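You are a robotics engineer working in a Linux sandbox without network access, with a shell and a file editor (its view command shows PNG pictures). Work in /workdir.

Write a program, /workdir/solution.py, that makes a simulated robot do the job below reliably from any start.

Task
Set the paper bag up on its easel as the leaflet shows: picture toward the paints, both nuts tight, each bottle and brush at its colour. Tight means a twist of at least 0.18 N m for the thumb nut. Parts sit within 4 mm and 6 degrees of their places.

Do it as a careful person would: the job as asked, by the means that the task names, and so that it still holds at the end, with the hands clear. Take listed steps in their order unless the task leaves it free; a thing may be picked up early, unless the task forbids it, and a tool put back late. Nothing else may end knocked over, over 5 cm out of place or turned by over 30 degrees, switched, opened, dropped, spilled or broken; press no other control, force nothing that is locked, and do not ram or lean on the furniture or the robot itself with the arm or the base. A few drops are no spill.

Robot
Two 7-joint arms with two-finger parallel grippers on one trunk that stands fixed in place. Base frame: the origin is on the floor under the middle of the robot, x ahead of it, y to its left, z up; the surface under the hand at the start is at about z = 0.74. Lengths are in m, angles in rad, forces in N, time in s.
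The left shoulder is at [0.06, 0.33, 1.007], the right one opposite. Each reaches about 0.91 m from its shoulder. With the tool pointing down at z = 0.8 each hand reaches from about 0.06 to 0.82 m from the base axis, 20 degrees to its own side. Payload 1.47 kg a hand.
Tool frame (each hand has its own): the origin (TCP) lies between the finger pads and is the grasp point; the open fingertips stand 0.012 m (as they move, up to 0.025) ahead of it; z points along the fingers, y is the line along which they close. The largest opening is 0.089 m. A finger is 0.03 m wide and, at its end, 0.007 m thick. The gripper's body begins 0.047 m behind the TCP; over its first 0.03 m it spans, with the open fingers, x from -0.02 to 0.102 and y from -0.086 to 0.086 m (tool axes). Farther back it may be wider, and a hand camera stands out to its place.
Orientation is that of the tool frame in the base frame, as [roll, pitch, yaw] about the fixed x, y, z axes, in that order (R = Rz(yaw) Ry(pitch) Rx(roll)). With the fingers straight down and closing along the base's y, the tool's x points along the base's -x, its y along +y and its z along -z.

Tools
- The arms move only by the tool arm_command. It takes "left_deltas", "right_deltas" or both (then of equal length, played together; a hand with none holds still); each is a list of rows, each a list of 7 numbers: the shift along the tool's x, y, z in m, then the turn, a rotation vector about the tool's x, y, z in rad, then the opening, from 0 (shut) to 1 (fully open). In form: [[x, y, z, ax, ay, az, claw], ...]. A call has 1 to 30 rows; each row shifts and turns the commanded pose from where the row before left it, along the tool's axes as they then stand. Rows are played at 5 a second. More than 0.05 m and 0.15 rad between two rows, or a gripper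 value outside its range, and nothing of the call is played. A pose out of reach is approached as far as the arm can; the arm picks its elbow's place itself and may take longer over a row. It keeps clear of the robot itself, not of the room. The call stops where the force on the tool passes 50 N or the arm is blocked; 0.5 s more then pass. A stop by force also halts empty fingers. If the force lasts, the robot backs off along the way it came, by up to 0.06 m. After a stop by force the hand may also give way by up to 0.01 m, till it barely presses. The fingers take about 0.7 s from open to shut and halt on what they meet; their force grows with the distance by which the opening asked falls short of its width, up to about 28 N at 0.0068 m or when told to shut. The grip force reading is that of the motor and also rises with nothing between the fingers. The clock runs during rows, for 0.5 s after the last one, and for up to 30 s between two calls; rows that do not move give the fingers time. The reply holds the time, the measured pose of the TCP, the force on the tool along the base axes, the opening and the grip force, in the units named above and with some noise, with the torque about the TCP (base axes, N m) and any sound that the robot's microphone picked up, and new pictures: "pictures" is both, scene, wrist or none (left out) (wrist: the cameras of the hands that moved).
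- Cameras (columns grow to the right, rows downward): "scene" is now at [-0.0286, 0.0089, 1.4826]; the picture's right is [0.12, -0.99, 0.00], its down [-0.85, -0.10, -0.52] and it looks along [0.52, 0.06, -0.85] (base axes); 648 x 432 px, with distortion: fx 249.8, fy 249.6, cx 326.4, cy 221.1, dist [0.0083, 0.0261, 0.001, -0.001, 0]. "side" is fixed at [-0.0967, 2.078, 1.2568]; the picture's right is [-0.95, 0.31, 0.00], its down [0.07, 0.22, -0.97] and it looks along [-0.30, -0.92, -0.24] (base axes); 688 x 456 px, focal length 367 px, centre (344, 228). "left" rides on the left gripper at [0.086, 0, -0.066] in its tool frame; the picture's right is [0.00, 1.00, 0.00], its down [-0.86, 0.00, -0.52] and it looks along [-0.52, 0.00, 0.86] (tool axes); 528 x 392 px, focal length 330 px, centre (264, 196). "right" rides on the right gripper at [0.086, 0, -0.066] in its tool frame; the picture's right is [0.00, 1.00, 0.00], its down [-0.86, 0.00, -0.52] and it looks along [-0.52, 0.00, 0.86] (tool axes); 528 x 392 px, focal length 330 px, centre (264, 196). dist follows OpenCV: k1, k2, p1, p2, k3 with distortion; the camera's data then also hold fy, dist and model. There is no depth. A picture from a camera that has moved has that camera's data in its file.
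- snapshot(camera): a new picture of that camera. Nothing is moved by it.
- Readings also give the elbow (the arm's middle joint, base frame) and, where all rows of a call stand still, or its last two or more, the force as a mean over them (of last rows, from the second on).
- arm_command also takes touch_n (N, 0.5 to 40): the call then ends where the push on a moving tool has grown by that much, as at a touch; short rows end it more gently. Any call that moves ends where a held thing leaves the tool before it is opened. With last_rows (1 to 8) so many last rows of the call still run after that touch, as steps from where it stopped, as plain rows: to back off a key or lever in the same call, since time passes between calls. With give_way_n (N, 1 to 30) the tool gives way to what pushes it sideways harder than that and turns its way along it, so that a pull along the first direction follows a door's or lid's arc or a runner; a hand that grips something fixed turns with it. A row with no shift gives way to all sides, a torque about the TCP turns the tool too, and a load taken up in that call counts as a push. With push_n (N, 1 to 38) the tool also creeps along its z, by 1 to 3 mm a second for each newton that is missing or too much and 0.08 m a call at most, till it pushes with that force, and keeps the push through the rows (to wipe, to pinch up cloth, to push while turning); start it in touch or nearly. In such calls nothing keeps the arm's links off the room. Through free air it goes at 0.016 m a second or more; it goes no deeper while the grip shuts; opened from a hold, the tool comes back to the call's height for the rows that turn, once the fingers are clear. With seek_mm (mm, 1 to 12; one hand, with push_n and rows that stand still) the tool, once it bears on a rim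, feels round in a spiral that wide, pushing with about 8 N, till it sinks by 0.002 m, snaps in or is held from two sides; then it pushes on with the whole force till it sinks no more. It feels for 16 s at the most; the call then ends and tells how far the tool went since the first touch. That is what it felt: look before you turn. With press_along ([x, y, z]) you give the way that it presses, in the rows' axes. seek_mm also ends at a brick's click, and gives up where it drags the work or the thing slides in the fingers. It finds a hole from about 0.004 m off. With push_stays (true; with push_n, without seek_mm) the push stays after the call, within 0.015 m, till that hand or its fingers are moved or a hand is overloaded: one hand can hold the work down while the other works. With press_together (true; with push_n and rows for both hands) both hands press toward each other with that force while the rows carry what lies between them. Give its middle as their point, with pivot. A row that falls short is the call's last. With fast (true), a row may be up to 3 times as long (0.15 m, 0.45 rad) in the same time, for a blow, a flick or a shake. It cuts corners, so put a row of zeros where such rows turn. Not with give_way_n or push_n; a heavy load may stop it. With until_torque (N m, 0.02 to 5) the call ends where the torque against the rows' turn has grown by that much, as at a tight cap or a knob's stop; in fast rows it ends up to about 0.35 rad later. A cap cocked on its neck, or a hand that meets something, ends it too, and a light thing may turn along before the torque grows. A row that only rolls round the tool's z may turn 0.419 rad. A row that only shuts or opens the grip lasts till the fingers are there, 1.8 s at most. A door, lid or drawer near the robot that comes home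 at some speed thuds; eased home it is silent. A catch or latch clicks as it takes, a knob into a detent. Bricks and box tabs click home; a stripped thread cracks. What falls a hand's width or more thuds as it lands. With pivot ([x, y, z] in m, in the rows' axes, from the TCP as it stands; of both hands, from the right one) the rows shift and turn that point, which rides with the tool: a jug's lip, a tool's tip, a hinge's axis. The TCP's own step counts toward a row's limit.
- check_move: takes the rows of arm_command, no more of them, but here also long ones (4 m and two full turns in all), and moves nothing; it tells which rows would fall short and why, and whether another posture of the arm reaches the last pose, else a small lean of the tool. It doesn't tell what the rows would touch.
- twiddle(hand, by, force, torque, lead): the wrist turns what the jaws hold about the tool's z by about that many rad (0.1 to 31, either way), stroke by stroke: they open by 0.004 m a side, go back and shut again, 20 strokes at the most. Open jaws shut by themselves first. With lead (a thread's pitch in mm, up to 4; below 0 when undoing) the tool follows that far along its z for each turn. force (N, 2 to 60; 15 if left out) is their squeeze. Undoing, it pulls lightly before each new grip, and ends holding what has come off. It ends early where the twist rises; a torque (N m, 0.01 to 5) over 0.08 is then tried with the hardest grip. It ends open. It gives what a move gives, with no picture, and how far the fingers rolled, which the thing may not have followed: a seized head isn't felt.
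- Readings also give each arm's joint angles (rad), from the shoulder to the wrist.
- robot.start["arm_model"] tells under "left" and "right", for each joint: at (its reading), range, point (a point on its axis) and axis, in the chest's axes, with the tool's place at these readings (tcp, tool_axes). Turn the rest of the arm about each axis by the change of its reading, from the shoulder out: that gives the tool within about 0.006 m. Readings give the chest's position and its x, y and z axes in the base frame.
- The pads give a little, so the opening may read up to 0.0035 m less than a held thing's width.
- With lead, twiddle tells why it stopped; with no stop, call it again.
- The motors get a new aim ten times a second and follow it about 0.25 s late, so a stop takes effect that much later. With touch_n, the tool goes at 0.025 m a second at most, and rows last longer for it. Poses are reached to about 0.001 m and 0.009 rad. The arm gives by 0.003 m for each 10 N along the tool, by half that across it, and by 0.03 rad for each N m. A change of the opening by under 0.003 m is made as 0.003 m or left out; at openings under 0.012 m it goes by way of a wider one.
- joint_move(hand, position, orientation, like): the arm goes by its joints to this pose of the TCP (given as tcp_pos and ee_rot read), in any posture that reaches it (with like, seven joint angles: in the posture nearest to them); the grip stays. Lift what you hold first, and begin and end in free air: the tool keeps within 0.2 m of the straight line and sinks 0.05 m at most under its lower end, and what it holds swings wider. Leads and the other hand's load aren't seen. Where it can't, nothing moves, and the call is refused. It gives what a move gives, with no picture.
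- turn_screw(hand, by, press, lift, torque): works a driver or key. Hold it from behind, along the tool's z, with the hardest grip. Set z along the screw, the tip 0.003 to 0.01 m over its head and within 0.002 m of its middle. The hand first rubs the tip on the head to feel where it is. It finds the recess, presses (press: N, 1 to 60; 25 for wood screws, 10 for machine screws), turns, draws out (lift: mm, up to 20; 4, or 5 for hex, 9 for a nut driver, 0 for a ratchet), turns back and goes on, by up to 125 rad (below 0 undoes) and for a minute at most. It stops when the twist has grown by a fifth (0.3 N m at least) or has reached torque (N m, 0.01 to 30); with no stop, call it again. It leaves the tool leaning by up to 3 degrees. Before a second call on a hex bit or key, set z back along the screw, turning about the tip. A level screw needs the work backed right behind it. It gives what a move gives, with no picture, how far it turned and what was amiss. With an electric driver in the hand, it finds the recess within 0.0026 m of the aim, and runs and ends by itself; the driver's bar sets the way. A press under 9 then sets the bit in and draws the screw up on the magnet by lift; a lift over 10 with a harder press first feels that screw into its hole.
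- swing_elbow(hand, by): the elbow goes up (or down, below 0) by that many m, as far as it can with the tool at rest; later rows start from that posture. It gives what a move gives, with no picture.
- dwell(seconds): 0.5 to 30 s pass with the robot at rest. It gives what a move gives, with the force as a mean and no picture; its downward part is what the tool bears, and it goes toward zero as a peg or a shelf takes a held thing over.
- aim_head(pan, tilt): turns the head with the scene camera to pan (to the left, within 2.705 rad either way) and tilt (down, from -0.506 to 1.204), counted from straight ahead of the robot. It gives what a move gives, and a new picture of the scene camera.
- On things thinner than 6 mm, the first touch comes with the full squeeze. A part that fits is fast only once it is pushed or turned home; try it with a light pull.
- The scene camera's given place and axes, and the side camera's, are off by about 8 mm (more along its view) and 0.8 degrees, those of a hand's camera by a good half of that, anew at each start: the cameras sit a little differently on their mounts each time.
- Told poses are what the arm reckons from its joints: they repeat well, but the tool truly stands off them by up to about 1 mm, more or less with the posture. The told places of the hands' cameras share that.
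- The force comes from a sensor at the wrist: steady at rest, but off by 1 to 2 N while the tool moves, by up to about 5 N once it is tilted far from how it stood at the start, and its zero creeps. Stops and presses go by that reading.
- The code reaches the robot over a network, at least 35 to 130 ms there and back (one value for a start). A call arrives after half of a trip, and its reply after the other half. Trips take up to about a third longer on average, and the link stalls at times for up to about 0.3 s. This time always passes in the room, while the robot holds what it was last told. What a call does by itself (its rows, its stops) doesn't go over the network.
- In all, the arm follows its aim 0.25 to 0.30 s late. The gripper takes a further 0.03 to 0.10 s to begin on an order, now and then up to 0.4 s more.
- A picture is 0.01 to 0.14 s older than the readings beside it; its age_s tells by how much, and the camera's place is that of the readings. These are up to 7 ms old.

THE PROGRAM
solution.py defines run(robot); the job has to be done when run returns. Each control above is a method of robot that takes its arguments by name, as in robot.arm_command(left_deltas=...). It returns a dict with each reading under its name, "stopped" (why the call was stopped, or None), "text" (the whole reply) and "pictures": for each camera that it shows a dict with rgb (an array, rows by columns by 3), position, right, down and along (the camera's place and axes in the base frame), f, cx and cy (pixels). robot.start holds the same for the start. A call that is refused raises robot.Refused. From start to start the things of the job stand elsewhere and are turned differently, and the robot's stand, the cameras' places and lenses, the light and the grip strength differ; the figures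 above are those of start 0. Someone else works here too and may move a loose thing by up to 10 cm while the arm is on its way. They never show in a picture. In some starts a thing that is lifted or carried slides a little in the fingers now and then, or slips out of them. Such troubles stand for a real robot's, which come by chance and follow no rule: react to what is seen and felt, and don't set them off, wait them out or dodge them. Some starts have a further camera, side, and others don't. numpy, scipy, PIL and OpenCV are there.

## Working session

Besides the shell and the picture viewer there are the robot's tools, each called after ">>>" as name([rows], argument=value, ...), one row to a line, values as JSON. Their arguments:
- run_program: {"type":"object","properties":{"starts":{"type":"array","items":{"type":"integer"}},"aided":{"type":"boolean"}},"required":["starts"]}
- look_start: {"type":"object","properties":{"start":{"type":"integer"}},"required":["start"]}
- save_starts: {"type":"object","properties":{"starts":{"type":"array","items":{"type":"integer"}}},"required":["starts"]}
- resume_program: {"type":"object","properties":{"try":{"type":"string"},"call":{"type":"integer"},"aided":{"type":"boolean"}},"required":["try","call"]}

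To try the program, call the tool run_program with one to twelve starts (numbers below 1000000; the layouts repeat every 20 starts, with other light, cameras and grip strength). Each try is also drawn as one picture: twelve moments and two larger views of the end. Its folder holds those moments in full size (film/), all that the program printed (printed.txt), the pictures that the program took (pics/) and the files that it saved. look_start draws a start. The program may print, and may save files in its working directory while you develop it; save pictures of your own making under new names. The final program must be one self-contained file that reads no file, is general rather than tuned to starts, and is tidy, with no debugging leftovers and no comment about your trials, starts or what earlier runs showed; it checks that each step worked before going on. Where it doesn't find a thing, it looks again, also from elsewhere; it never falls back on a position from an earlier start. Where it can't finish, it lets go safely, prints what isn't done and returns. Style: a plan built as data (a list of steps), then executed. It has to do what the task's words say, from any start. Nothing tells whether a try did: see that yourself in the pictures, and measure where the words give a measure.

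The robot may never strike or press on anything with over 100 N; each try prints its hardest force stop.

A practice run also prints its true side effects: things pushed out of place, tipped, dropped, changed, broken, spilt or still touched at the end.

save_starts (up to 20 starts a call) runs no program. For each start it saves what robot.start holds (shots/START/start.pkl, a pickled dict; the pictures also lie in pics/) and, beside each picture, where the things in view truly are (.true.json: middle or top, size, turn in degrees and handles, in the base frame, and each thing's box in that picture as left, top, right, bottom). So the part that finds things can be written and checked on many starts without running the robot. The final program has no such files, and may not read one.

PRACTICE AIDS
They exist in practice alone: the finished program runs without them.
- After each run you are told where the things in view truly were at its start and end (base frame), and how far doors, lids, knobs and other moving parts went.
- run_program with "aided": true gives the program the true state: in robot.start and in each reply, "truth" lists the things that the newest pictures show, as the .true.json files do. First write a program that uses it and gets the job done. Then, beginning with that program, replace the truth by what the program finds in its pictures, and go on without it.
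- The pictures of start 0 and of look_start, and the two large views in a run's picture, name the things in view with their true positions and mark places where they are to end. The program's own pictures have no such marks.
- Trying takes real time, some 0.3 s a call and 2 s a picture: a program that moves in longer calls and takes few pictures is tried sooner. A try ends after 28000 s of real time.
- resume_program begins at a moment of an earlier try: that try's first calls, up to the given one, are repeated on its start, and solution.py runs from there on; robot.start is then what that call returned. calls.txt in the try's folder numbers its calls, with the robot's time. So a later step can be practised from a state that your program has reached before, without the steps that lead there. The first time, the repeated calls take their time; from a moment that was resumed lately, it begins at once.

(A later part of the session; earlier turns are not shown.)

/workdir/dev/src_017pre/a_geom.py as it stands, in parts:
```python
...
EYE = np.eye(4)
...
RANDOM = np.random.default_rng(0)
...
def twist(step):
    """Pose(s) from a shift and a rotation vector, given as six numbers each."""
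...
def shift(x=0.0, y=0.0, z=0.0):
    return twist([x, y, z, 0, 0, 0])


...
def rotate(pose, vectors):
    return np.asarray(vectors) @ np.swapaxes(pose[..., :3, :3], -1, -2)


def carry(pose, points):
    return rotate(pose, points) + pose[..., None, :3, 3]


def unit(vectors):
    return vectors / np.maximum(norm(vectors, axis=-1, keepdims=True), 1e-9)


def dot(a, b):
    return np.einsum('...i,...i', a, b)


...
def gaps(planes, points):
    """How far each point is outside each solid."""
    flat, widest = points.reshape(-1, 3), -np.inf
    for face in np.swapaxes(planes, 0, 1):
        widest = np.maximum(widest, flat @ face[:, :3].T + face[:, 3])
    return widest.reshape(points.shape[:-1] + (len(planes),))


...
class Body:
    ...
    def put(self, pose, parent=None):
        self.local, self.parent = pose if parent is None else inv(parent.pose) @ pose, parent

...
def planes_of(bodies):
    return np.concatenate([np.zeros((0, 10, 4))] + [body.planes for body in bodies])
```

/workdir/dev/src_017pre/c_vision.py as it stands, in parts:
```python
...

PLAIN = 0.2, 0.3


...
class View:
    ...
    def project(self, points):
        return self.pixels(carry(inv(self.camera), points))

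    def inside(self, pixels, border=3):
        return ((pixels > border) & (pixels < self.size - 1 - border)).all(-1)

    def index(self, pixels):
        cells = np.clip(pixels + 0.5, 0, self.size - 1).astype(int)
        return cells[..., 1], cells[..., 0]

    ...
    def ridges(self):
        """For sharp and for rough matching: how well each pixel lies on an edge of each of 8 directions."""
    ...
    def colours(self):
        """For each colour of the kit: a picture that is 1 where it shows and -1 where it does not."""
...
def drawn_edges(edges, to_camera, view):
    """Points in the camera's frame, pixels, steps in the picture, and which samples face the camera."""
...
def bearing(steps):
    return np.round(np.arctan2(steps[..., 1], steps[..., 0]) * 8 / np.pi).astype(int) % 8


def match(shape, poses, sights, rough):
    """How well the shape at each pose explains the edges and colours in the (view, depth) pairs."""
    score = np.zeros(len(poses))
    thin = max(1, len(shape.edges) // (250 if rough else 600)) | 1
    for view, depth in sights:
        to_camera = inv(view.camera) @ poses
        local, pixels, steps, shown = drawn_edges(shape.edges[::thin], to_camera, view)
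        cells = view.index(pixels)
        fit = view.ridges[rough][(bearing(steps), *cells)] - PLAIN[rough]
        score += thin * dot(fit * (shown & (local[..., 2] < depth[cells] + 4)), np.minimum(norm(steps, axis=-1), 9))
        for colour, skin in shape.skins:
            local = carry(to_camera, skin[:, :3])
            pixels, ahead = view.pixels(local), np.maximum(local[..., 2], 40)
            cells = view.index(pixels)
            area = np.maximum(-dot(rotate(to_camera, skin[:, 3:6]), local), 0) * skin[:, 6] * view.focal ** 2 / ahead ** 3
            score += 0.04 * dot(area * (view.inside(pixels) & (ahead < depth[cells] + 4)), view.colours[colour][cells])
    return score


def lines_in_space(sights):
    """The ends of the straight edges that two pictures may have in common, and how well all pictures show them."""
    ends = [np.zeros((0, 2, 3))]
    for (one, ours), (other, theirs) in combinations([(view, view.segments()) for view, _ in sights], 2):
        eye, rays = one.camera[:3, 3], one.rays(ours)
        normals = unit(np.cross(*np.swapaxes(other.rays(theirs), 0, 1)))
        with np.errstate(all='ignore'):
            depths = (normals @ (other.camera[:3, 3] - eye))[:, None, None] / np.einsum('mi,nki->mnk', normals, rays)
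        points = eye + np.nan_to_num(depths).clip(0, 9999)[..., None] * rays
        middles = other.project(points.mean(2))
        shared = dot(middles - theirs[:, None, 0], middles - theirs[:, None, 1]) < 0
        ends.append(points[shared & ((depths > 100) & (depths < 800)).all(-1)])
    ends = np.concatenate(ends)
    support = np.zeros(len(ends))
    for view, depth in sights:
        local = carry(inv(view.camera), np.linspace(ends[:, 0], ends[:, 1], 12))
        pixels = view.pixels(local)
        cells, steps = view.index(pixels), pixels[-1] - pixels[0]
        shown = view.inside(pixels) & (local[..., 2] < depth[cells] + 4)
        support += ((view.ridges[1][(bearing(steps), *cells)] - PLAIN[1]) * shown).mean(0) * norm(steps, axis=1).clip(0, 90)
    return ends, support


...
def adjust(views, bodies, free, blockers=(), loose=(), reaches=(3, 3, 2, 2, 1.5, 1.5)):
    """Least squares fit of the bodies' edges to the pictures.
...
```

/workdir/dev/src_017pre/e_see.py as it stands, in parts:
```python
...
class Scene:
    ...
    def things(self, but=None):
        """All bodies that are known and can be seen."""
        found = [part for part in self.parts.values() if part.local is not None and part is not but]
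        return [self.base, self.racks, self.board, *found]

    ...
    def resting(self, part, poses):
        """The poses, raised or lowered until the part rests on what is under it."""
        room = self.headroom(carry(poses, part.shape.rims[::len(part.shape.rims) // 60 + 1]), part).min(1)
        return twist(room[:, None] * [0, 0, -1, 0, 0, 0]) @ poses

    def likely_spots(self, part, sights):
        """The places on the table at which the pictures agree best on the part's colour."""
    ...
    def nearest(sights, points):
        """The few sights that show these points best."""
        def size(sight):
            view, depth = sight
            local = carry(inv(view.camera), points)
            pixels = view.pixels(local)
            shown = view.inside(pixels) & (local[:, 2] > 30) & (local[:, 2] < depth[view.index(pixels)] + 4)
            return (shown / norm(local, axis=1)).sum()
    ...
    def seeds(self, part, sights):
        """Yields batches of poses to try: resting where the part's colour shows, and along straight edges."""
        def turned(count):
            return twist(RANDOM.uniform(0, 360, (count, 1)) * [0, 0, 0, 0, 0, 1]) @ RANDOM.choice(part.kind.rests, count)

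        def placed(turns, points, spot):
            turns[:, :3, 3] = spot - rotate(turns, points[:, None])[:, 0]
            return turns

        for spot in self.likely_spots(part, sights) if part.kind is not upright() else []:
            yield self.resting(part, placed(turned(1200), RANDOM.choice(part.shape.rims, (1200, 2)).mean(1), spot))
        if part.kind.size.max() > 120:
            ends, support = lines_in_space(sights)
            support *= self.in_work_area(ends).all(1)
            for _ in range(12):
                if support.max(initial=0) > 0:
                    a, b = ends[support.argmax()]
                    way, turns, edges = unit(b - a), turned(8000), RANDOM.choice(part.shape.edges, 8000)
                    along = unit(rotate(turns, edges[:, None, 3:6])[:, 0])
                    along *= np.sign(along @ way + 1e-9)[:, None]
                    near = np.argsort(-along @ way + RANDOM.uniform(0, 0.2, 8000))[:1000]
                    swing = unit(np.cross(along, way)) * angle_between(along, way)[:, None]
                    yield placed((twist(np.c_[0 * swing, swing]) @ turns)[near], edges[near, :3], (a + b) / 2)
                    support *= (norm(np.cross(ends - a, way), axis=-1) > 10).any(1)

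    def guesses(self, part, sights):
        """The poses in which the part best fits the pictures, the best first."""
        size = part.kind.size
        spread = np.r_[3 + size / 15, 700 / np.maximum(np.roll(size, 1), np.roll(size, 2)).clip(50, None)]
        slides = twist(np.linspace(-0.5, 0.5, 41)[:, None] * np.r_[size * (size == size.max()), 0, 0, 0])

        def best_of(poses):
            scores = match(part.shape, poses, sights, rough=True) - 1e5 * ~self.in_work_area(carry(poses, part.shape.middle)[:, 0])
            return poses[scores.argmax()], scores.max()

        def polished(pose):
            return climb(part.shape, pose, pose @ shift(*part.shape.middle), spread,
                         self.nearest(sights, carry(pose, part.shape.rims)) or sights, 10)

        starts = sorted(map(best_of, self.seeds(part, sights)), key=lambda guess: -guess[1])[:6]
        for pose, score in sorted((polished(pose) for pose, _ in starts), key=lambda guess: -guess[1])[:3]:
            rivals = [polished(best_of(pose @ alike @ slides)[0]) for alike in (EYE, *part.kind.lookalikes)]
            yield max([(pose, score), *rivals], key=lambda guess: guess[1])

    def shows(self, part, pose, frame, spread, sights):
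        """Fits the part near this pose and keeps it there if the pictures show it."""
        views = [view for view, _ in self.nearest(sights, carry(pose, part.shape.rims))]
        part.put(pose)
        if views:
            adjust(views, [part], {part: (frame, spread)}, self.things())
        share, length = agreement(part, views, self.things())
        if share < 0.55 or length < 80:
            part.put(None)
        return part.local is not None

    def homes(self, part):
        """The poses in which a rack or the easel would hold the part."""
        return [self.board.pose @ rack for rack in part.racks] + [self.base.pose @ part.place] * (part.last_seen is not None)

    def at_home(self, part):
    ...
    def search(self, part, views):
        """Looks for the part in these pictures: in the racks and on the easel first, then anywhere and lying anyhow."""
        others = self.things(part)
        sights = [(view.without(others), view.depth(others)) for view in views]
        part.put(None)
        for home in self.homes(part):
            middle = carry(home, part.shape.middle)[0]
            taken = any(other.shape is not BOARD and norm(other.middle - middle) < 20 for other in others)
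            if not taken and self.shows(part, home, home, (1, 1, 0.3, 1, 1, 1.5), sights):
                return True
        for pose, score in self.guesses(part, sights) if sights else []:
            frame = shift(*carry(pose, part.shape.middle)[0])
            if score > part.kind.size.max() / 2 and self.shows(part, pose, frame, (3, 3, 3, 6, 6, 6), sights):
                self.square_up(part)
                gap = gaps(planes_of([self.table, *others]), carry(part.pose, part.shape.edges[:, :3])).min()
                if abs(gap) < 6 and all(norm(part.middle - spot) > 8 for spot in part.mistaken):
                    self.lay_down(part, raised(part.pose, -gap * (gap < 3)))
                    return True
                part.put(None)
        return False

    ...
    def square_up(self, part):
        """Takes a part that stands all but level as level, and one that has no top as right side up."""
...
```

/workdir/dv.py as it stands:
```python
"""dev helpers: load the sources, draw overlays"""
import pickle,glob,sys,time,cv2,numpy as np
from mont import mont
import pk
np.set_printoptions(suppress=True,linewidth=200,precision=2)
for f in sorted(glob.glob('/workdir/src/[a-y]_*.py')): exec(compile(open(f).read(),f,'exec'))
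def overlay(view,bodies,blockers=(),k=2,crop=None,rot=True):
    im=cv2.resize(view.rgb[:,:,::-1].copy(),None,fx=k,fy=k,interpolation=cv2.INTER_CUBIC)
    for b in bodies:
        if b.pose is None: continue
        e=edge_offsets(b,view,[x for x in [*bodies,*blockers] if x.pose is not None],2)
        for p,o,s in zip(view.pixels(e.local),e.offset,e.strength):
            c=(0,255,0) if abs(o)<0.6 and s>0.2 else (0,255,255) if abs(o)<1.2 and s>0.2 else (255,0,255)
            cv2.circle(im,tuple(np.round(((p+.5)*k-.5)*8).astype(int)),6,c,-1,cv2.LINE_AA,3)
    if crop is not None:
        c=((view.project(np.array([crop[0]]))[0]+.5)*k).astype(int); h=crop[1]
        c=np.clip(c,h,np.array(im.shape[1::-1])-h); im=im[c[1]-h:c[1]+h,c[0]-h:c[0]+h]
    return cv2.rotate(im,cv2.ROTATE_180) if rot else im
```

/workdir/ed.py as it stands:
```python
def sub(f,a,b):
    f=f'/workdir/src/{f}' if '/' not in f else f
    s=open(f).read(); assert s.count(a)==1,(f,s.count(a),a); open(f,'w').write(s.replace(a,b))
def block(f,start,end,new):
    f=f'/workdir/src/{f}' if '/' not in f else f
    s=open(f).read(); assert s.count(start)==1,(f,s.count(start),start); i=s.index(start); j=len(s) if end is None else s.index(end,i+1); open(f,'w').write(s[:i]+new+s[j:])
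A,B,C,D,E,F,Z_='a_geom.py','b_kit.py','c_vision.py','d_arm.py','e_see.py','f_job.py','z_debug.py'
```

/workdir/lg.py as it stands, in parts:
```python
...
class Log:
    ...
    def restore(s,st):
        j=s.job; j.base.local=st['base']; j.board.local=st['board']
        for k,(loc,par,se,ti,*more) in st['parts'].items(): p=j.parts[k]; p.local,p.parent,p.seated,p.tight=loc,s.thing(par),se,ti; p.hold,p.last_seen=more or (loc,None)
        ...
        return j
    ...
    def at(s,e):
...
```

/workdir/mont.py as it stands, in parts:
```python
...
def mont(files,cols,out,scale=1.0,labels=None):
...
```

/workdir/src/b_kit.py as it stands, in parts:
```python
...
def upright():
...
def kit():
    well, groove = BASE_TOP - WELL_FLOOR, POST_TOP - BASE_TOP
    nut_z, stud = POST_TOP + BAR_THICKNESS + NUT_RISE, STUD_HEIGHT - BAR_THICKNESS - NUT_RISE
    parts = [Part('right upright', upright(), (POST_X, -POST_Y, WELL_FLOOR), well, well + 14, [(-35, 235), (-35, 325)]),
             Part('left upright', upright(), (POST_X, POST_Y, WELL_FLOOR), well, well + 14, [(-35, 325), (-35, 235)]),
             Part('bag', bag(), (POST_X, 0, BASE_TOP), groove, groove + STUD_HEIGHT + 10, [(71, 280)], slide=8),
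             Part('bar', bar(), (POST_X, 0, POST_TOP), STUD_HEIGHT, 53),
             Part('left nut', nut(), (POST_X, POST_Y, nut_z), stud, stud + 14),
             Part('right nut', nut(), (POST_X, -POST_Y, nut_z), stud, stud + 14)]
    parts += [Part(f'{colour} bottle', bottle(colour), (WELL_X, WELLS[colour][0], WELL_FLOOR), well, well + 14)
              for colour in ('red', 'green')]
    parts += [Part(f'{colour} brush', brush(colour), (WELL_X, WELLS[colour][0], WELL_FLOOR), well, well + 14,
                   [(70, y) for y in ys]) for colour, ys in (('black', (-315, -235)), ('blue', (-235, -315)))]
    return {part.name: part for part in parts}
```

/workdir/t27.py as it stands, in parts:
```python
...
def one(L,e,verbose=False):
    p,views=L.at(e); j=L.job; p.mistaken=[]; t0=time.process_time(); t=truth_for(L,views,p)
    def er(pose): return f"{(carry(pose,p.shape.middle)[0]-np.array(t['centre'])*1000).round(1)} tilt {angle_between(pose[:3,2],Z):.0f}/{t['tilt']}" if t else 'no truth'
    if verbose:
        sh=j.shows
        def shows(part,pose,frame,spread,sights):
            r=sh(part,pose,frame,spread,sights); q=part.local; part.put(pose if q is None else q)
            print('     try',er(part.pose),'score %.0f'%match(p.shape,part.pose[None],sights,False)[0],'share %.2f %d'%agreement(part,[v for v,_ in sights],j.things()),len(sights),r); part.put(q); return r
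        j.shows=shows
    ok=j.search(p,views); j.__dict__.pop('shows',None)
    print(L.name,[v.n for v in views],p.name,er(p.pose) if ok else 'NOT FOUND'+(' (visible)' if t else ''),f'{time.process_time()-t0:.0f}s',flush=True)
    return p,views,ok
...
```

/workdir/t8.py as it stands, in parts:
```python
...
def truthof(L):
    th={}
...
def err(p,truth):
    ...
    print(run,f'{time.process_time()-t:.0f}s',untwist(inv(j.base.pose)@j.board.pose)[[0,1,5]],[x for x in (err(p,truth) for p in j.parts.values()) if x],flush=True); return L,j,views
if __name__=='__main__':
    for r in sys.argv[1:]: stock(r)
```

View /workdir/v/a.png

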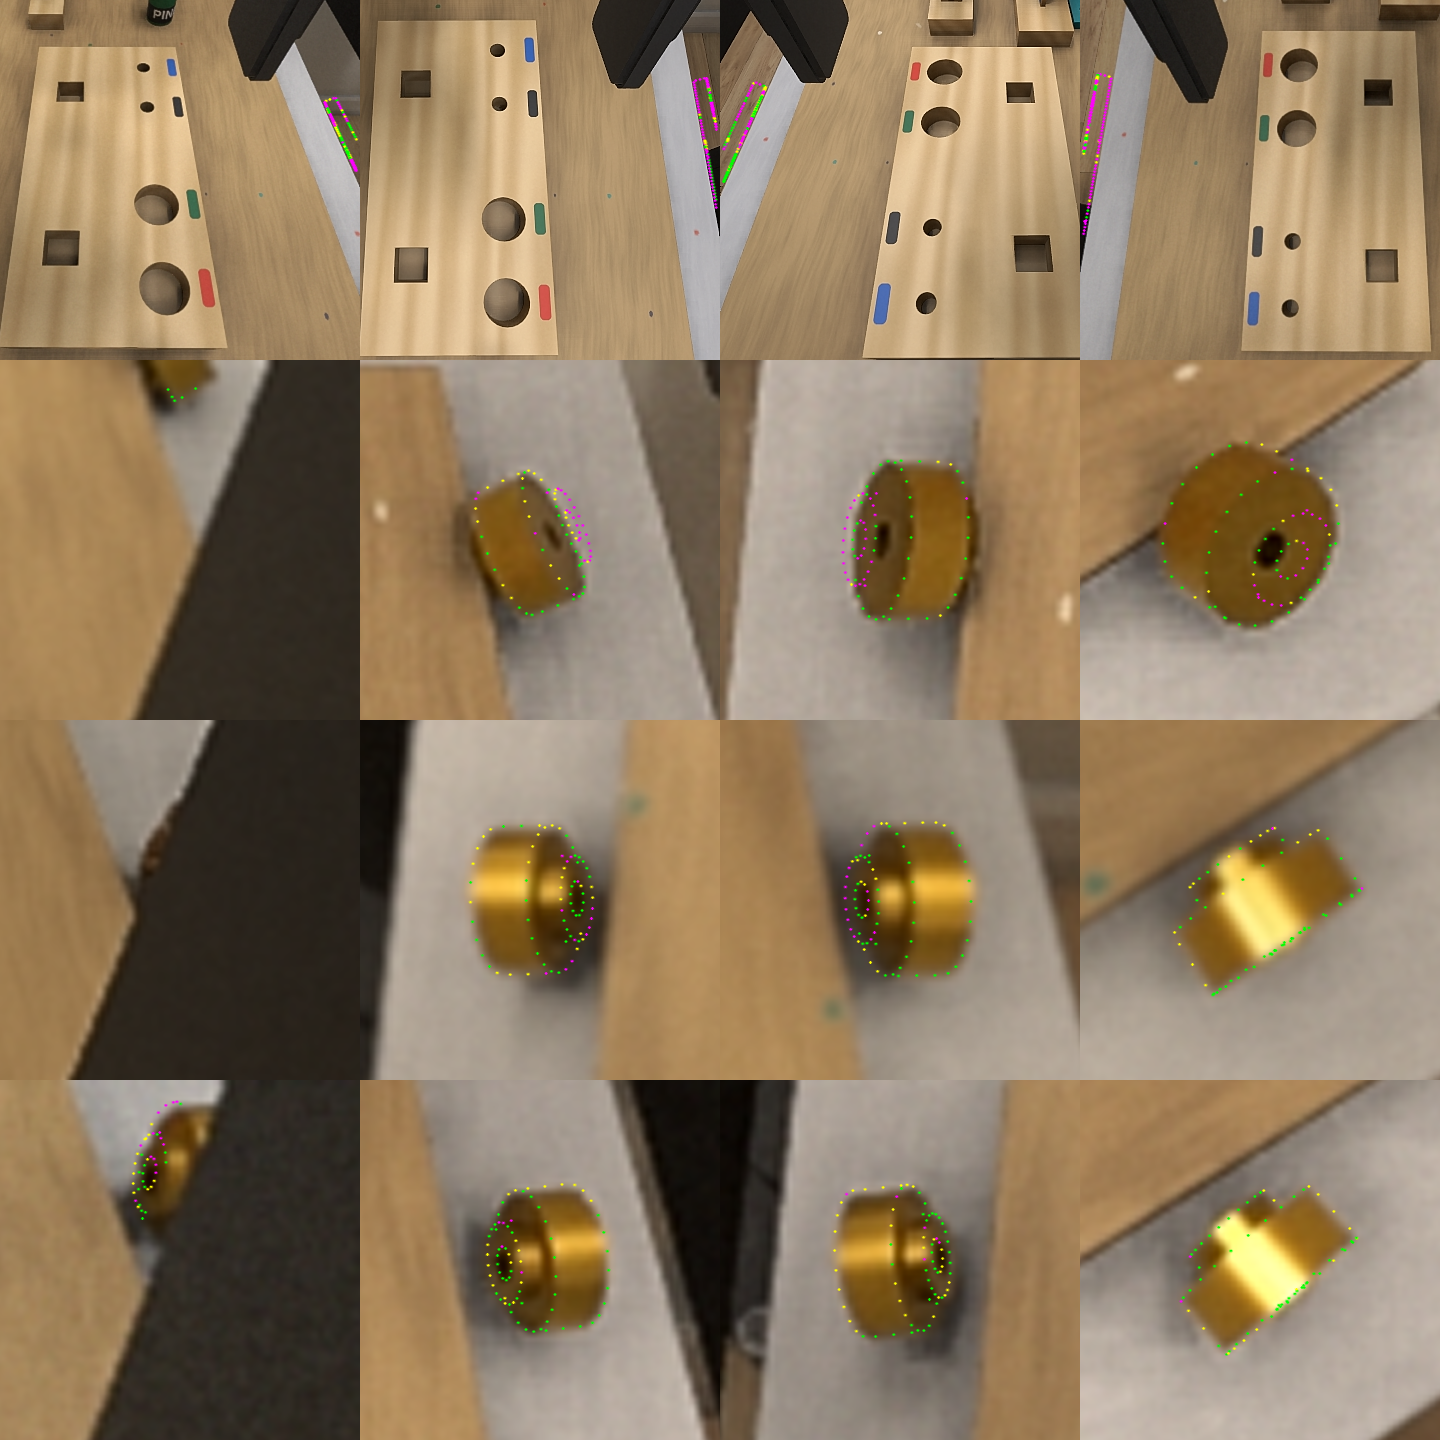

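```bash
cd /workdir && cat > /tmp/e2.py <<'E'
from ed import *
block(C,"def match(shape, poses, sights, rough):","def lines_in_space",'''def painted(shape, poses, sights):
    """For each pose: by how many pixels the shape's colours outweigh others where they should show, and out of how many."""
    balance, total = np.zeros((2, len(poses)))
    for (view, depth), (colour, skin) in product(sights, shape.skins):
        to_camera = inv(view.camera) @ poses
        local = carry(to_camera, skin[:, :3])
        pixels, ahead = view.pixels(local), np.maximum(local[..., 2], 40)
        cells = view.index(pixels)
        area = np.maximum(-dot(rotate(to_camera, skin[:, 3:6]), local), 0) * skin[:, 6] * view.focal ** 2 / ahead ** 3
        area *= view.inside(pixels) & (ahead < depth[cells] + 4)
        balance += dot(area, view.colours[colour][cells])
        total += area.sum(-1)
    return balance, total


def match(shape, poses, sights, rough):
    """How well the shape at each pose explains the edges and colours in the (view, depth) pairs."""
    score = COLOUR_WEIGHT * painted(shape, poses, sights)[0]
    thin = max(1, len(shape.edges) // (250 if rough else 600)) | 1
    for view, depth in sights:
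        local, pixels, steps, shown = drawn_edges(shape.edges[::thin], inv(view.camera) @ poses, view)
        cells = view.index(pixels)
        fit = view.ridges[rough][(bearing(steps), *cells)] - PLAIN[rough]
        score += thin * dot(fit * (shown & (local[..., 2] < depth[cells] + 4)), np.minimum(norm(steps, axis=-1), 9))
    return score


''')
sub(C,"PLAIN = 0.2, 0.3\n","PLAIN, COLOUR_WEIGHT = (0.2, 0.3), 0.04\n")
block(E,"        for pose, score in sorted((polished(pose) for pose, _ in starts)","    def homes(self",'''        for pose, score in sorted((polished(pose) for pose, _ in starts), key=lambda guess: -guess[1])[:3]:
            rivals = [(pose, score), *(polished(best_of(pose @ alike @ slides)[0]) for alike in (EYE, *part.kind.lookalikes))]
            yield [pose for pose, score in rivals if score > size.max() / 2]

    def shows(self, part, poses, spread, sights, pivot):
        """Fits the part near each of these poses, and keeps it at the one that the pictures show best, if any."""
        sights = self.nearest(sights, np.vstack([carry(pose, part.shape.rims) for pose in poses])) if poses else []
        views, fits = [view for view, _ in sights], []
        for pose in poses if views else []:
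            part.put(pose)
            adjust(views, [part], {part: (shift(*carry(pose, pivot)[0]), spread)}, self.things())
            share, length = agreement(part, views, self.things())
            (balance,), (area,) = painted(part.shape, part.pose[None], sights)
            if share > 0.55 and length > 80 and balance > -0.6 * area - 50:
                fits.append(((share - 0.5) * length + COLOUR_WEIGHT * balance, part.pose))
        part.put(max(fits, key=lambda fit: fit[0], default=(0, None))[1])
        return bool(fits)

''')
sub(E,'''"""The poses in which the part best fits the pictures, the best first."""''','''"""Yields lists of poses in which the part fits the pictures much alike, the best list first."""''')
sub(E,"self.shows(part, home, home, (1, 1, 0.3, 1, 1, 1.5), sights)","self.shows(part, [home], (1, 1, 0.3, 1, 1, 1.5), sights, pivot=(0, 0, 0))")
block(E,"        for pose, score in self.guesses(part, sights) if sights else []:","                if abs(gap) < 6",'''        for rivals in self.guesses(part, sights) if sights else []:
            if self.shows(part, rivals, (3, 3, 3, 6, 6, 6), sights, pivot=part.shape.middle):
                self.square_up(part)
                outline = carry(part.pose, np.vstack([part.shape.edges[:, :3], part.shape.corners]))
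                gap = gaps(planes_of([self.table, *others]), outline).min()
''')
E
PYTHONPATH=. python /tmp/e2.py && cat > t31.py <<'E'
"""one part's search in the survey pictures, with the others known"""
from t8 import *
import dv
def prep(run):
    L=Log(run); e=L.vis[0]; part,views=L.at(e); j=L.job
    e2=[e for e in L.vis if e[2]=='resight'][0]; L.restore(e2[4]); return L,j,views
def spy(j,describe):
    pa=dv.painted; ag=dv.agreement; last={}
    def agreement(b,v,t,rival=None): r=ag(b,v,t,rival); last['a']=r; last['p']=b; return r
    def painted(sh,poses,sights):
        r=pa(sh,poses,sights)
        if len(poses)==1 and 'a' in last:
            s,l=last.pop('a'); print('       try',describe(last['p']),'share %.2f %d colour %.2f %d -> %.0f'%(s,l,r[0][0]/max(r[1][0],1),r[1][0],(s-.5)*l+.04*r[0][0]))
        return r
    dv.painted,dv.agreement=painted,agreement
    def undo(): dv.painted,dv.agreement=pa,ag
    return undo
if __name__=='__main__':
  for a in sys.argv[1:]:
    run,name=a.split(':'); L,j,views=prep(run); truth=truthof(L)
    p=j.parts[name.replace('_',' ')] if name!='nut' else min((j.parts['left nut'],j.parts['right nut']),key=lambda p:p.pose[2,2])
    undo=spy(j,lambda p:err(p,truth) or 'right'); ok=j.search(p,views); undo(); print(a,ok,err(p,truth),'axis',p.pose[:3,2] if ok else '',flush=True)
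E
python t31.py 015_start103:bar 015_start116:nut 015_start117:nut 015_start100:nut 015_start103:nut 012_start3:nut 012_start0:nut > v/o1.txt 2>&1 & python t31.py 011_start{3,8,10,16,0,17}:nut 010_start{3,8,10,16}:nut > v/o2.txt 2>&1; wait; cat v/o1.txt v/o2.txt
```

```text
       try bar [-311.6 -321.5  -12.6] tilt 0+131 share 0.63 1541 colour -1.00 7289 -> -84
       try bar [-312.6 -324.1  -13.8] tilt 0+131 share 0.64 1525 colour -1.00 7484 -> -87
       try right share 0.88 370 colour 0.82 4731 -> 297
       try right share 0.88 370 colour 0.82 4731 -> 297
015_start103:bar True  axis [0. 0. 1.]
       try right nut [-2.5  1.1  1.9] tilt 47+83 share 0.68 407 colour 0.28 1643 -> 91
       try right nut [-2.5  1.1  1.9] tilt 47+83 share 0.68 407 colour 0.24 1644 -> 90
       try right share 0.86 308 colour 0.34 1636 -> 133
015_start116:nut True  axis [-0.76 -0.01  0.65]
       try right share 0.77 419 colour -0.03 1552 -> 112
       try right share 0.77 419 colour -0.03 1552 -> 112
       try right nut [-3.5 -0.3  0.1] tilt 90-2 share 0.72 414 colour -0.02 1562 -> 91
015_start117:nut True  axis [-1.   -0.04 -0.02]
       try right share 0.79 493 colour -0.02 1563 -> 140
       try right share 0.78 490 colour -0.02 1558 -> 138
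       try right nut [-3.8 -0.7 -0.5] tilt 90+1 share 0.69 455 colour -0.12 1570 -> 80
015_start100:nut True  axis [-0.99 -0.12  0.03]
       try left nut [-1.3  1.4  0.3] tilt 47+0 share 0.88 376 colour 0.37 2128 -> 175
       try left nut [-1.3  1.4  0.3] tilt 47+0 share 0.88 376 colour 0.37 2128 -> 175
       try left nut [-4.3  1.6  2.7] tilt 47+85 share 0.62 473 colour 0.25 2119 -> 78
015_start103:nut True left nut [-1.3  1.4  0.1] tilt 47+0 axis [-0.73  0.06  0.68]
       try left nut [-0.3  0.7 -0.2] tilt 44+4 share 0.83 314 colour 0.27 1871 -> 125
       try left nut [-0.3  0.7 -0.2] tilt 44+4 share 0.84 314 colour 0.27 1871 -> 126
       try left nut [-3.3  0.8  2.2] tilt 44+88 share 0.58 429 colour 0.29 1942 -> 57
012_start3:nut True left nut [-0.3  0.7  0.2] tilt 44+4 axis [-0.74  0.06  0.67]
       try right nut [-5.1 -0.5 -2.1] tilt 90+73 share 0.43 589 colour -0.28 1987 -> -65
       try right nut [-5.1 -0.5 -2.1] tilt 90+73 share 0.43 589 colour -0.26 1987 -> -63
       try right nut [-4.5 -1.3 -3.5] tilt 90-67 share 0.47 423 colour -0.26 1851 -> -33
       try right nut [170.4 492.2 206.6] tilt 0+84 share 0.69 112 colour -1.00 508 -> 0
       try right nut [170.4 492.2 206.6] tilt 0+84 share 0.69 112 colour -1.00 508 -> 0
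       try right nut [166.4 488.9 211.4] tilt 0+111 share 0.54 157 colour -1.00 651 -> -20
       try right share 0.00 0 colour 0.18 2121 -> 15
012_start0:nut False right nut MISSING axis 
Traceback (most recent call last):
  File "/workdir/t31.py", line 20, in <module>
    run,name=a.split(':'); L,j,views=prep(run); truth=truthof(L)
                                     ~~~~^^^^^
  File "/workdir/t31.py", line 6, in prep
    e2=[e for e in L.vis if e[2]=='resight'][0]; L.restore(e2[4]); return L,j,views
       ~~~~~~~~~~~~~~~~~~~~~~~~~~~~~~~~~~~~~^^^
IndexError: list index out of range
```

```bash
cd /workdir && cat > /tmp/e3.py <<'E'
from ed import *
sub(E,'''        def turned(count):
            return twist(RANDOM.uniform(0, 360, (count, 1)) * [0, 0, 0, 0, 0, 1]) @ RANDOM.choice(part.kind.rests, count)
''','''        def turned(count, rests):
            return twist(RANDOM.uniform(0, 360, (count, 1)) * [0, 0, 0, 0, 0, 1]) @ RANDOM.choice(rests, count)
''')
sub(E,'''        for spot in self.likely_spots(part, sights) if part.kind is not upright() else []:
            yield self.resting(part, placed(turned(1200), RANDOM.choice(part.shape.rims, (1200, 2)).mean(1), spot))
''','''        for spot, rest in product(self.likely_spots(part, sights), part.kind.rests) if part.kind is not upright() else []:
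            yield self.resting(part, placed(turned(600, [rest]), RANDOM.choice(part.shape.rims, (600, 2)).mean(1), spot))
''')
sub(E,"turned(8000), RANDOM","turned(8000, part.kind.rests), RANDOM")
E
PYTHONPATH=. python /tmp/e3.py; sed -i "s/e2=\[e for e in L.vis if e\[2\]=='resight'\]\[0\]/e2=([e for e in L.vis if e[2]=='resight'] or L.vis[-1:])[0]/" t31.py
python t31.py 012_start0:nut 012_start0:nut 012_start0:nut 015_start116:nut 015_start117:nut 015_start100:nut 015_start103:nut 012_start3:nut  > v/o1.txt 2>&1 & python t31.py 011_start{3,8,10,16,0,17}:nut 010_start{3,8,10,16}:nut > v/o2.txt 2>&1; wait; cat v/o1.txt v/o2.txt | grep -v "  try"
```

```text
012_start0:nut True  axis [-0.99 -0.13  0.01]
012_start0:nut True  axis [-0.99 -0.13  0.01]
012_start0:nut True  axis [-0.99 -0.13  0.01]
015_start116:nut True  axis [-0.76 -0.01  0.65]
015_start117:nut True  axis [-1.   -0.04 -0.02]
015_start100:nut True  axis [-0.99 -0.12  0.03]
015_start103:nut True left nut [-1.3  1.4  0.1] tilt 47+0 axis [-0.73  0.06  0.68]
012_start3:nut True left nut [-0.3  0.7  0.2] tilt 44+4 axis [-0.74  0.06  0.67]
011_start3:nut True  axis [-0.74  0.07  0.67]
011_start8:nut True  axis [-0.72  0.    0.69]
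011_start10:nut True left nut [ 0.5  0.2 -1.5] tilt 54+1 axis [-0.68 -0.45  0.58]
011_start16:nut True  axis [-0.76 -0.01  0.65]
011_start0:nut True right nut [-0.   0.9  2.9] tilt 90-1 axis [-0.99 -0.13  0.01]
011_start17:nut True right nut [-1.3 -0.2  1.1] tilt 90-1 axis [-1.   -0.01  0.03]
Traceback (most recent call last):
  File "/workdir/t31.py", line 20, in <module>
    run,name=a.split(':'); L,j,views=prep(run); truth=truthof(L)
                                     ~~~~^^^^^
  File "/workdir/t31.py", line 5, in prep
    L=Log(run); e=L.vis[0]; part,views=L.at(e); j=L.job
                  ~~~~~^^^
IndexError: list index out of range
```

```bash
cd /workdir && cat > /tmp/e4.py <<'E'
from ed import *
sub(E,"-gap * (gap < 3)","-gap * (abs(gap) < 2)")
block('/workdir/t27.py',"    if verbose:\n","    print(L.name",'''    from t31 import spy
    undo=spy(j,lambda p:er(p.pose)) if verbose else lambda:0
    ok=j.search(p,views); undo()
''')
E
PYTHONPATH=. python /tmp/e4.py; (python t27.py 0 016_start124:26,29,31,42,44 016_start129:26,28 '016_start126:*' > v/o1.txt 2>&1 &  python t27.py 0 016_start131:18,20,23,50,60,62 016_start125:339,341,378,421 > v/o2.txt 2>&1; wait); cat v/o1.txt v/o2.txt
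```

```text
016_start124 [25, 26] left upright [-0.3 -0.1  0. ] tilt 0/0 7s
016_start124 [28, 29] left upright [-2.   4.9 -0.1] tilt 79/78 7s
016_start124 [30, 31] left upright [0.3 0.3 0.1] tilt 78/78 7s
016_start124 [41, 42] bag NOT FOUND (visible) 9s
016_start124 [43, 44] bag [-0.7 -0.3  0.6] tilt 90/90 6s
016_start129 [25, 26] left upright [-0.4  0.6  0. ] tilt 0/0 7s
016_start129 [25, 26, 27, 28] left upright [-0.5  0.9  0. ] tilt 0/0 14s
016_start126 [55, 56] left nut [ 0.  -0.6  0.4] tilt 178/180 6s
016_start126 [98, 99] green bottle [ 0.7 -0.1 -0.1] tilt 0/0 5s
016_start131 [17, 18] right upright [ 0.1  0.3 -0. ] tilt 0/0 7s
016_start131 [19, 20] right upright [-1.3 -0.8 -0. ] tilt 0/0 9s
016_start131 [22, 23] right upright [-0.   0.8 -0. ] tilt 107/107 7s
016_start131 [49, 50] blue brush [-2.3  1.   1.4] tilt 91/90 10s
016_start131 [59, 60] right upright [-0.2  1.  -0.3] tilt 107/107 7s
016_start131 [61, 62] right upright [-0.7  0.8  0.4] tilt 107/107 7s
016_start125 [338, 339] black brush NOT FOUND (visible) 11s
016_start125 [338, 339, 340, 341] black brush NOT FOUND (visible) 19s
016_start125 [377, 378] left upright [ 1.6 -0.8  1.5] tilt 90/91 7s
016_start125 [420, 421] left nut [-1.   0.3  0.9] tilt 91/90 5s
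```

```bash
cd /workdir && python t27.py 1 016_start125:339,341 016_start124:42 ; ls -la v/s*.png
```

```text
       try [  84.9 -150.9    4. ] tilt 0/0 share 0.21 148 colour -1.00 644 -> -69
       try [-18.8 109.8  10. ] tilt 0/0 share 0.06 378 colour -1.00 1536 -> -228
016_start125 [338, 339] black brush NOT FOUND (visible) 11s
       try [  84.7 -150.9    3.9] tilt 0/0 share 0.15 353 colour -1.00 1371 -> -178
       try [-19.2 110.5  10. ] tilt 1/0 share 0.07 408 colour -1.00 2055 -> -256
       try [0.2 1.3 0.8] tilt 1/0 share 0.70 717 colour -1.00 2492 -> 43
       try [0.2 1.3 0.8] tilt 1/0 share 0.70 717 colour -1.00 2493 -> 41
       try [  0.8   1.2 -17.7] tilt 179/0 share 0.55 838 colour -1.00 3960 -> -115
       try [0.2 1.3 0.9] tilt 1/0 share 0.69 726 colour -1.00 2496 -> 37
       try [0.2 1.3 0.8] tilt 1/0 share 0.70 717 colour -1.00 2493 -> 41
       try [  1.1   1.4 -21.2] tilt 179/0 share 0.57 804 colour -1.00 3786 -> -92
       try [0.2 1.3 0.8] tilt 1/0 share 0.70 716 colour -1.00 2699 -> 33
       try [0.2 1.3 0.8] tilt 1/0 share 0.70 715 colour -1.00 2700 -> 33
       try [  1.2   1.4 -21.6] tilt 179/0 share 0.57 798 colour -1.00 3254 -> -72
016_start125 [338, 339, 340, 341] black brush NOT FOUND (visible) 19s
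       try [108.5 312.2  79. ] tilt 1/90 share 0.20 335 colour -0.64 2712 -> -171
       try [ 72.8  32.4 104.9] tilt 1/90 share 0.26 386 colour -0.72 2237 -> -157
       try [225.2  67.8 164.7] tilt 23/90 share 0.83 963 colour -0.67 2504 -> 247
       try [224.5  68.5 160.8] tilt 21/90 share 0.80 1011 colour -0.77 2096 -> 242
       try [226.3  61.9 163.6] tilt 18/90 share 0.50 591 colour -0.68 2163 -> -61
       try [222.   77.5 126.8] tilt 31/90 share 0.68 1229 colour -0.71 3134 -> 132
       try [229.7  77.5 146.7] tilt 33/90 share 0.77 1034 colour -0.69 2902 -> 204
       try [235.1  76.  149.4] tilt 30/90 share 0.65 1213 colour -0.70 3109 -> 90
       try [229.8  67.7 154.7] tilt 25/90 share 0.50 588 colour -0.70 2669 -> -75
       try [235.2  75.2 148.5] tilt 27/90 share 0.46 690 colour -0.67 2856 -> -102
       try [225.7  69.1 162.2] tilt 23/90 share 0.81 999 colour -0.68 2143 -> 253
016_start124 [41, 42] bag NOT FOUND (visible) 9s
-rw-r--r-- 1 agent agent  931689 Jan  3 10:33 v/s1.png
-rw-r--r-- 1 agent agent 3096071 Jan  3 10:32 v/s2.png
-rw-r--r-- 1 agent agent 2955008 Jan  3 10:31 v/s4.png
```

```bash
cd /workdir && cat > t32.py <<'E'
"""colour statistics of the parts in survey pictures"""
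from t31 import *
ims=[]
for run in sys.argv[1:]:
    L,j,views=prep(run); out=[]
    for p in j.parts.values():
        if p.local is None or p.name in('left upright','right nut'): continue
        sights=j.nearest([(v,v.depth(j.things(p))) for v in views],carry(p.pose,p.shape.rims)); b,a=painted(p.shape,p.pose[None],sights); out.append(f'{p.name[:7]} {b[0]/max(a[0],1):+.2f}')
        if p.name=='black brush':
            v=sights[-1][0]; px=v.project(carry(p.pose,[(0,0,z) for z in (40,50,60,70,80)])); hsv=cv2.cvtColor(v.rgb.astype(np.float32),cv2.COLOR_RGB2HSV); c=np.median(hsv[v.index(px)],0); out.append(f'(h {c[0]:.0f} s {c[1]:.2f} l {c[2]/np.percentile(hsv[...,2],80):.2f})')
            ims.append(cv2.resize(overlay(v,[],k=1,crop=(p.middle,90)),(240,240)))
    print(run,*out,flush=True)
mont(ims,6,'v/a.png',labels=['']*len(ims))
E
python t32.py 015_start{100,101,103,107,112,116,117,118} 016_start{124,125,126,129,131} 012_start{0,3,7,18} 014_start12
```

```text
015_start100 right u -0.01 bag +0.03 bar +0.73 left nu +0.19 red bot +0.25 green b +0.11 black b -0.51 (h 31 s 0.52 l 0.25) blue br -0.20
015_start101 right u -0.01 bag -0.01 bar +0.69 left nu +0.57 red bot +0.44 green b +0.59 black b -0.03 (h 30 s 0.38 l 0.24) blue br +0.01
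015_start103 right u -0.01 bag +0.02 bar +0.80 left nu +0.06 red bot +0.56 green b +0.49 black b +0.22 (h 32 s 0.44 l 0.22) blue br +0.16
015_start107 right u -0.01 bag +0.11 bar +0.78 left nu -0.20 red bot +0.62 green b +0.61 black b +0.41 (h 37 s 0.31 l 0.20) blue br +0.30
015_start112 right u -0.00 bag +0.04 bar +0.71 left nu +0.11 red bot +0.23 green b -0.00 black b -0.50 (h 30 s 0.53 l 0.23) blue br -0.19
015_start116 right u -0.00 bag +0.00 bar +0.69 left nu +0.04 red bot +0.12 green b +0.15 black b -0.52 (h 31 s 0.49 l 0.25) blue br -0.22
015_start117 right u -0.00 bag +0.02 bar +0.74 left nu +0.04 red bot +0.00 green b -0.13 black b -0.66 (h 31 s 0.54 l 0.25) blue br -0.25
015_start118 right u -0.01 bag +0.02 bar +0.83 left nu +0.10 red bot +0.49 green b +0.52 black b -0.09 (h 32 s 0.45 l 0.24) blue br +0.18
016_start124 right u -0.01 bag -0.02 bar +0.75 left nu +0.20 red bot +0.37 green b +0.37 black b -0.07 (h 31 s 0.45 l 0.25) blue br -0.08
016_start125 right u -0.01 bag -0.02 bar +0.61 left nu +0.33 red bot -0.24 green b -0.05 black b -0.82 (h 28 s 0.56 l 0.26) blue br -0.45
016_start126 right u -0.01 bag +0.05 bar +0.78 left nu +0.00 red bot +0.31 green b +0.26 black b -0.40 (h 29 s 0.49 l 0.26) blue br -0.15
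016_start129 right u -0.00 bag +0.01 bar +0.77 left nu +0.32 red bot +0.11 green b +0.14 black b -0.58 (h 31 s 0.49 l 0.25) blue br -0.28
016_start131 right u -0.00 bag -0.09 bar +0.60 left nu +0.34 red bot -0.02 green b -0.04 black b -0.84 (h 30 s 0.58 l 0.24) blue br -0.21
012_start0 right u -0.00 bag -0.03 bar +0.68 left nu +0.16 red bot +0.44 green b +0.28 black b -0.22 (h 30 s 0.49 l 0.23) blue br +0.04
012_start3 right u -0.01 bag +0.09 bar +0.74 left nu +0.01 red bot +0.45 green b +0.44 black b -0.15 (h 29 s 0.42 l 0.26) blue br +0.12
012_start7 right u -0.01 bag +0.05 bar +0.80 left nu -0.28 red bot +0.52 green b +0.70 black b +0.33 (h 37 s 0.37 l 0.23) blue br +0.23
012_start18 right u -0.01 bag -0.00 bar +0.79 left nu -0.11 red bot +0.42 green b +0.58 black b +0.30 (h 32 s 0.37 l 0.22) blue br +0.38Traceback (most recent call last):
  File "/workdir/t32.py", line 5, in <module>
    L,j,views=prep(run); out=[]
              ~~~~^^^^^
  File "/workdir/t31.py", line 5, in prep
    L=Log(run); e=L.vis[0]; part,views=L.at(e); j=L.job
  File "/workdir/lg.py", line 5, in __init__
    d=pickle.load(open(glob.glob(f'/workdir/runs/{run}/**/log.pkl',recursive=True)[0],'rb')); s.start=d['start']; s.ev=d['events']
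                       ~~~~~~~~~~~~~~~~~~~~~~~~~~~~~~~~~~~~~~~~~~~~~~~~~~~~~~~~~~~^^^
IndexError: list index out of range
```

View /workdir/v/a.png

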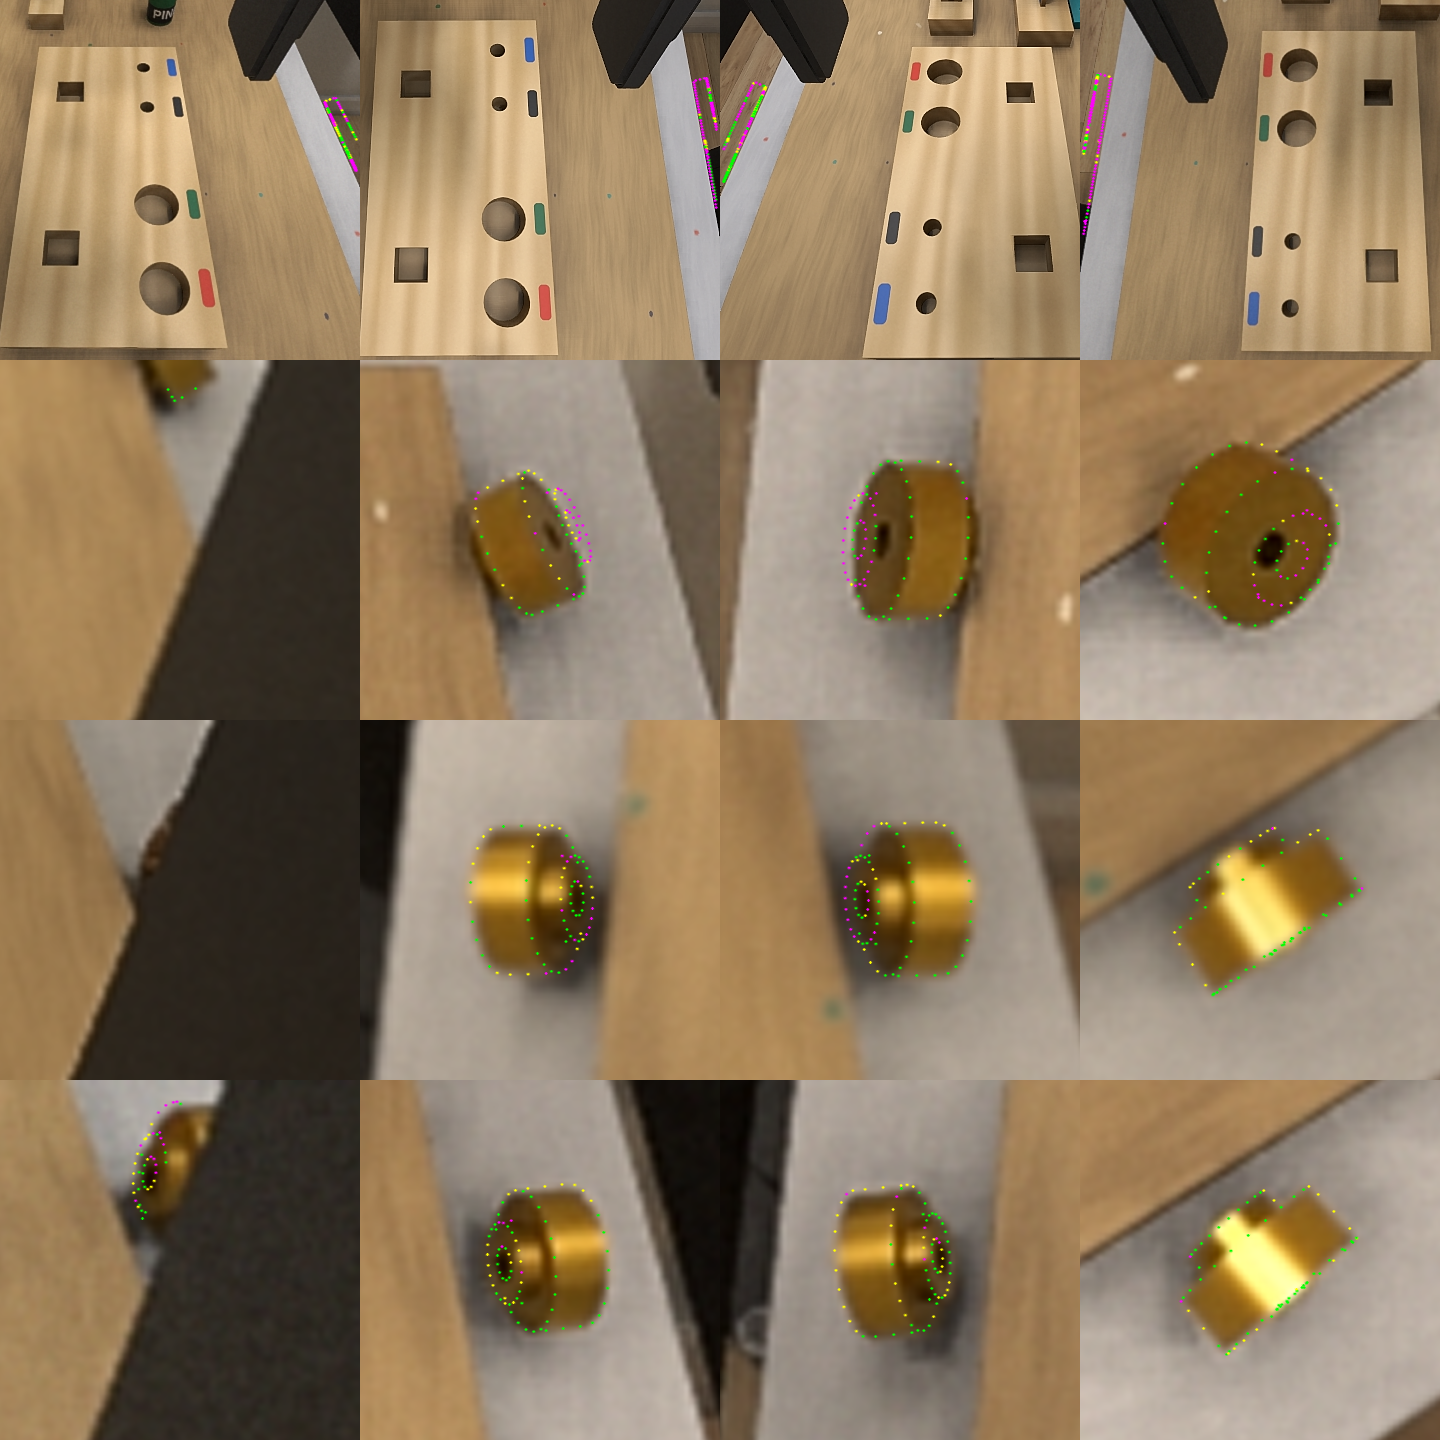

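```bash
cd /workdir && cat > t33.py <<'E'
"""pixel statistics of the parts' skins in survey pictures"""
from t31 import *
import collections
S=collections.defaultdict(list); ims=[]
for run in sys.argv[1:]:
    L,j,views=prep(run)
    for p in j.parts.values():
        if p.local is None or 'upright' in p.name: continue
        sights=j.nearest([(v,v.depth(j.things(p))) for v in views],carry(p.pose,p.shape.rims))
        for v,depth in sights:
            hsv=cv2.cvtColor(cv2.blur(v.rgb,(2,2),anchor=(0,0)).astype(np.float32),cv2.COLOR_RGB2HSV); hsv[...,2]/=np.percentile(hsv[...,2],80); tc=inv(v.camera)@p.pose
            for colour,skin in p.shape.skins:
                local=carry(tc,skin[:,:3]); px=v.pixels(local); cells=v.index(px); facing=-dot(rotate(tc,skin[:,3:6]),unit(local)); ok=(facing>0.45)&v.inside(px)&(local[:,2]<depth[cells]+4)
                S[(p.name.replace('left ','').replace('right ',''),colour,run)]+=list(hsv[cells][ok])
        if 'brush' in p.name or 'red' in p.name: ims.append(cv2.resize(overlay(sights[-1][0],[],k=1,crop=(p.middle,80)),(160,160)))
pickle.dump(dict(S),open('v/skin.pkl','wb'))
for key in sorted({k[:2] for k in S}):
    a=np.array([x for k in S if k[:2]==key for x in S[k]]); h=a[:,0].copy()
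    if key[1]=='red': h=(h+180)%360-180
    q=(10,25,50,75,90); print(key,len(a),'h',np.percentile(h,q).round(),'s',np.percentile(a[:,1],q),'l',np.percentile(a[:,2],q))
mont(ims,9,'v/a.png',labels=['']*len(ims))
E
python t33.py 015_start{100,101,103,107,112,116,117,118} 016_start{124,125,126,129,131} 012_start{0,7}
```

```text
('bag', 'blue') 937 h [ 33. 214. 220. 225. 240.] s [0.23 0.42 0.65 0.74 0.78] l [0.44 0.49 0.56 0.63 0.71]
('bag', 'pine') 1218 h [22. 29. 31. 33. 35.] s [0.26 0.44 0.59 0.63 0.66] l [0.57 0.64 0.67 0.7  0.74]
('bar', 'teal') 3415 h [170. 175. 179. 183. 185.] s [0.38 0.49 0.54 0.58 0.62] l [0.52 0.6  0.67 0.71 0.74]
('black brush', 'black') 843 h [22. 26. 30. 32. 36.] s [0.19 0.29 0.37 0.45 0.52] l [0.2  0.21 0.23 0.25 0.44]
('blue brush', 'blue') 961 h [219. 220. 221. 224. 229.] s [0.27 0.4  0.52 0.59 0.63] l [0.4  0.47 0.56 0.63 0.69]
('green bottle', 'black') 310 h [23. 28. 34. 51. 80.] s [0.08 0.18 0.3  0.41 0.48] l [0.11 0.12 0.15 0.3  0.45]
('green bottle', 'green') 476 h [ 33.  84. 118. 132. 140.] s [0.27 0.37 0.44 0.49 0.54] l [0.2  0.24 0.3  0.39 0.48]
('green bottle', 'white') 490 h [ 17.  24.  29.  38. 211.] s [0.02 0.06 0.11 0.17 0.24] l [0.73 0.84 1.09 1.26 1.34]
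('nut', 'ochre') 3100 h [34. 36. 39. 42. 48.] s [0.49 0.66 0.76 0.81 0.91] l [0.49 0.59 0.76 1.15 1.4 ]
('red bottle', 'black') 320 h [ 5.  9. 14. 26. 60.] s [0.05 0.24 0.5  0.74 0.8 ] l [0.13 0.15 0.21 0.28 0.4 ]
('red bottle', 'red') 516 h [ 6.  7.  8.  9. 17.] s [0.39 0.69 0.8  0.84 0.88] l [0.33 0.55 0.7  0.81 0.9 ]
('red bottle', 'white') 496 h [ 14.  21.  26.  31. 213.] s [0.03 0.07 0.13 0.18 0.23] l [0.81 0.89 1.   1.12 1.22]
```

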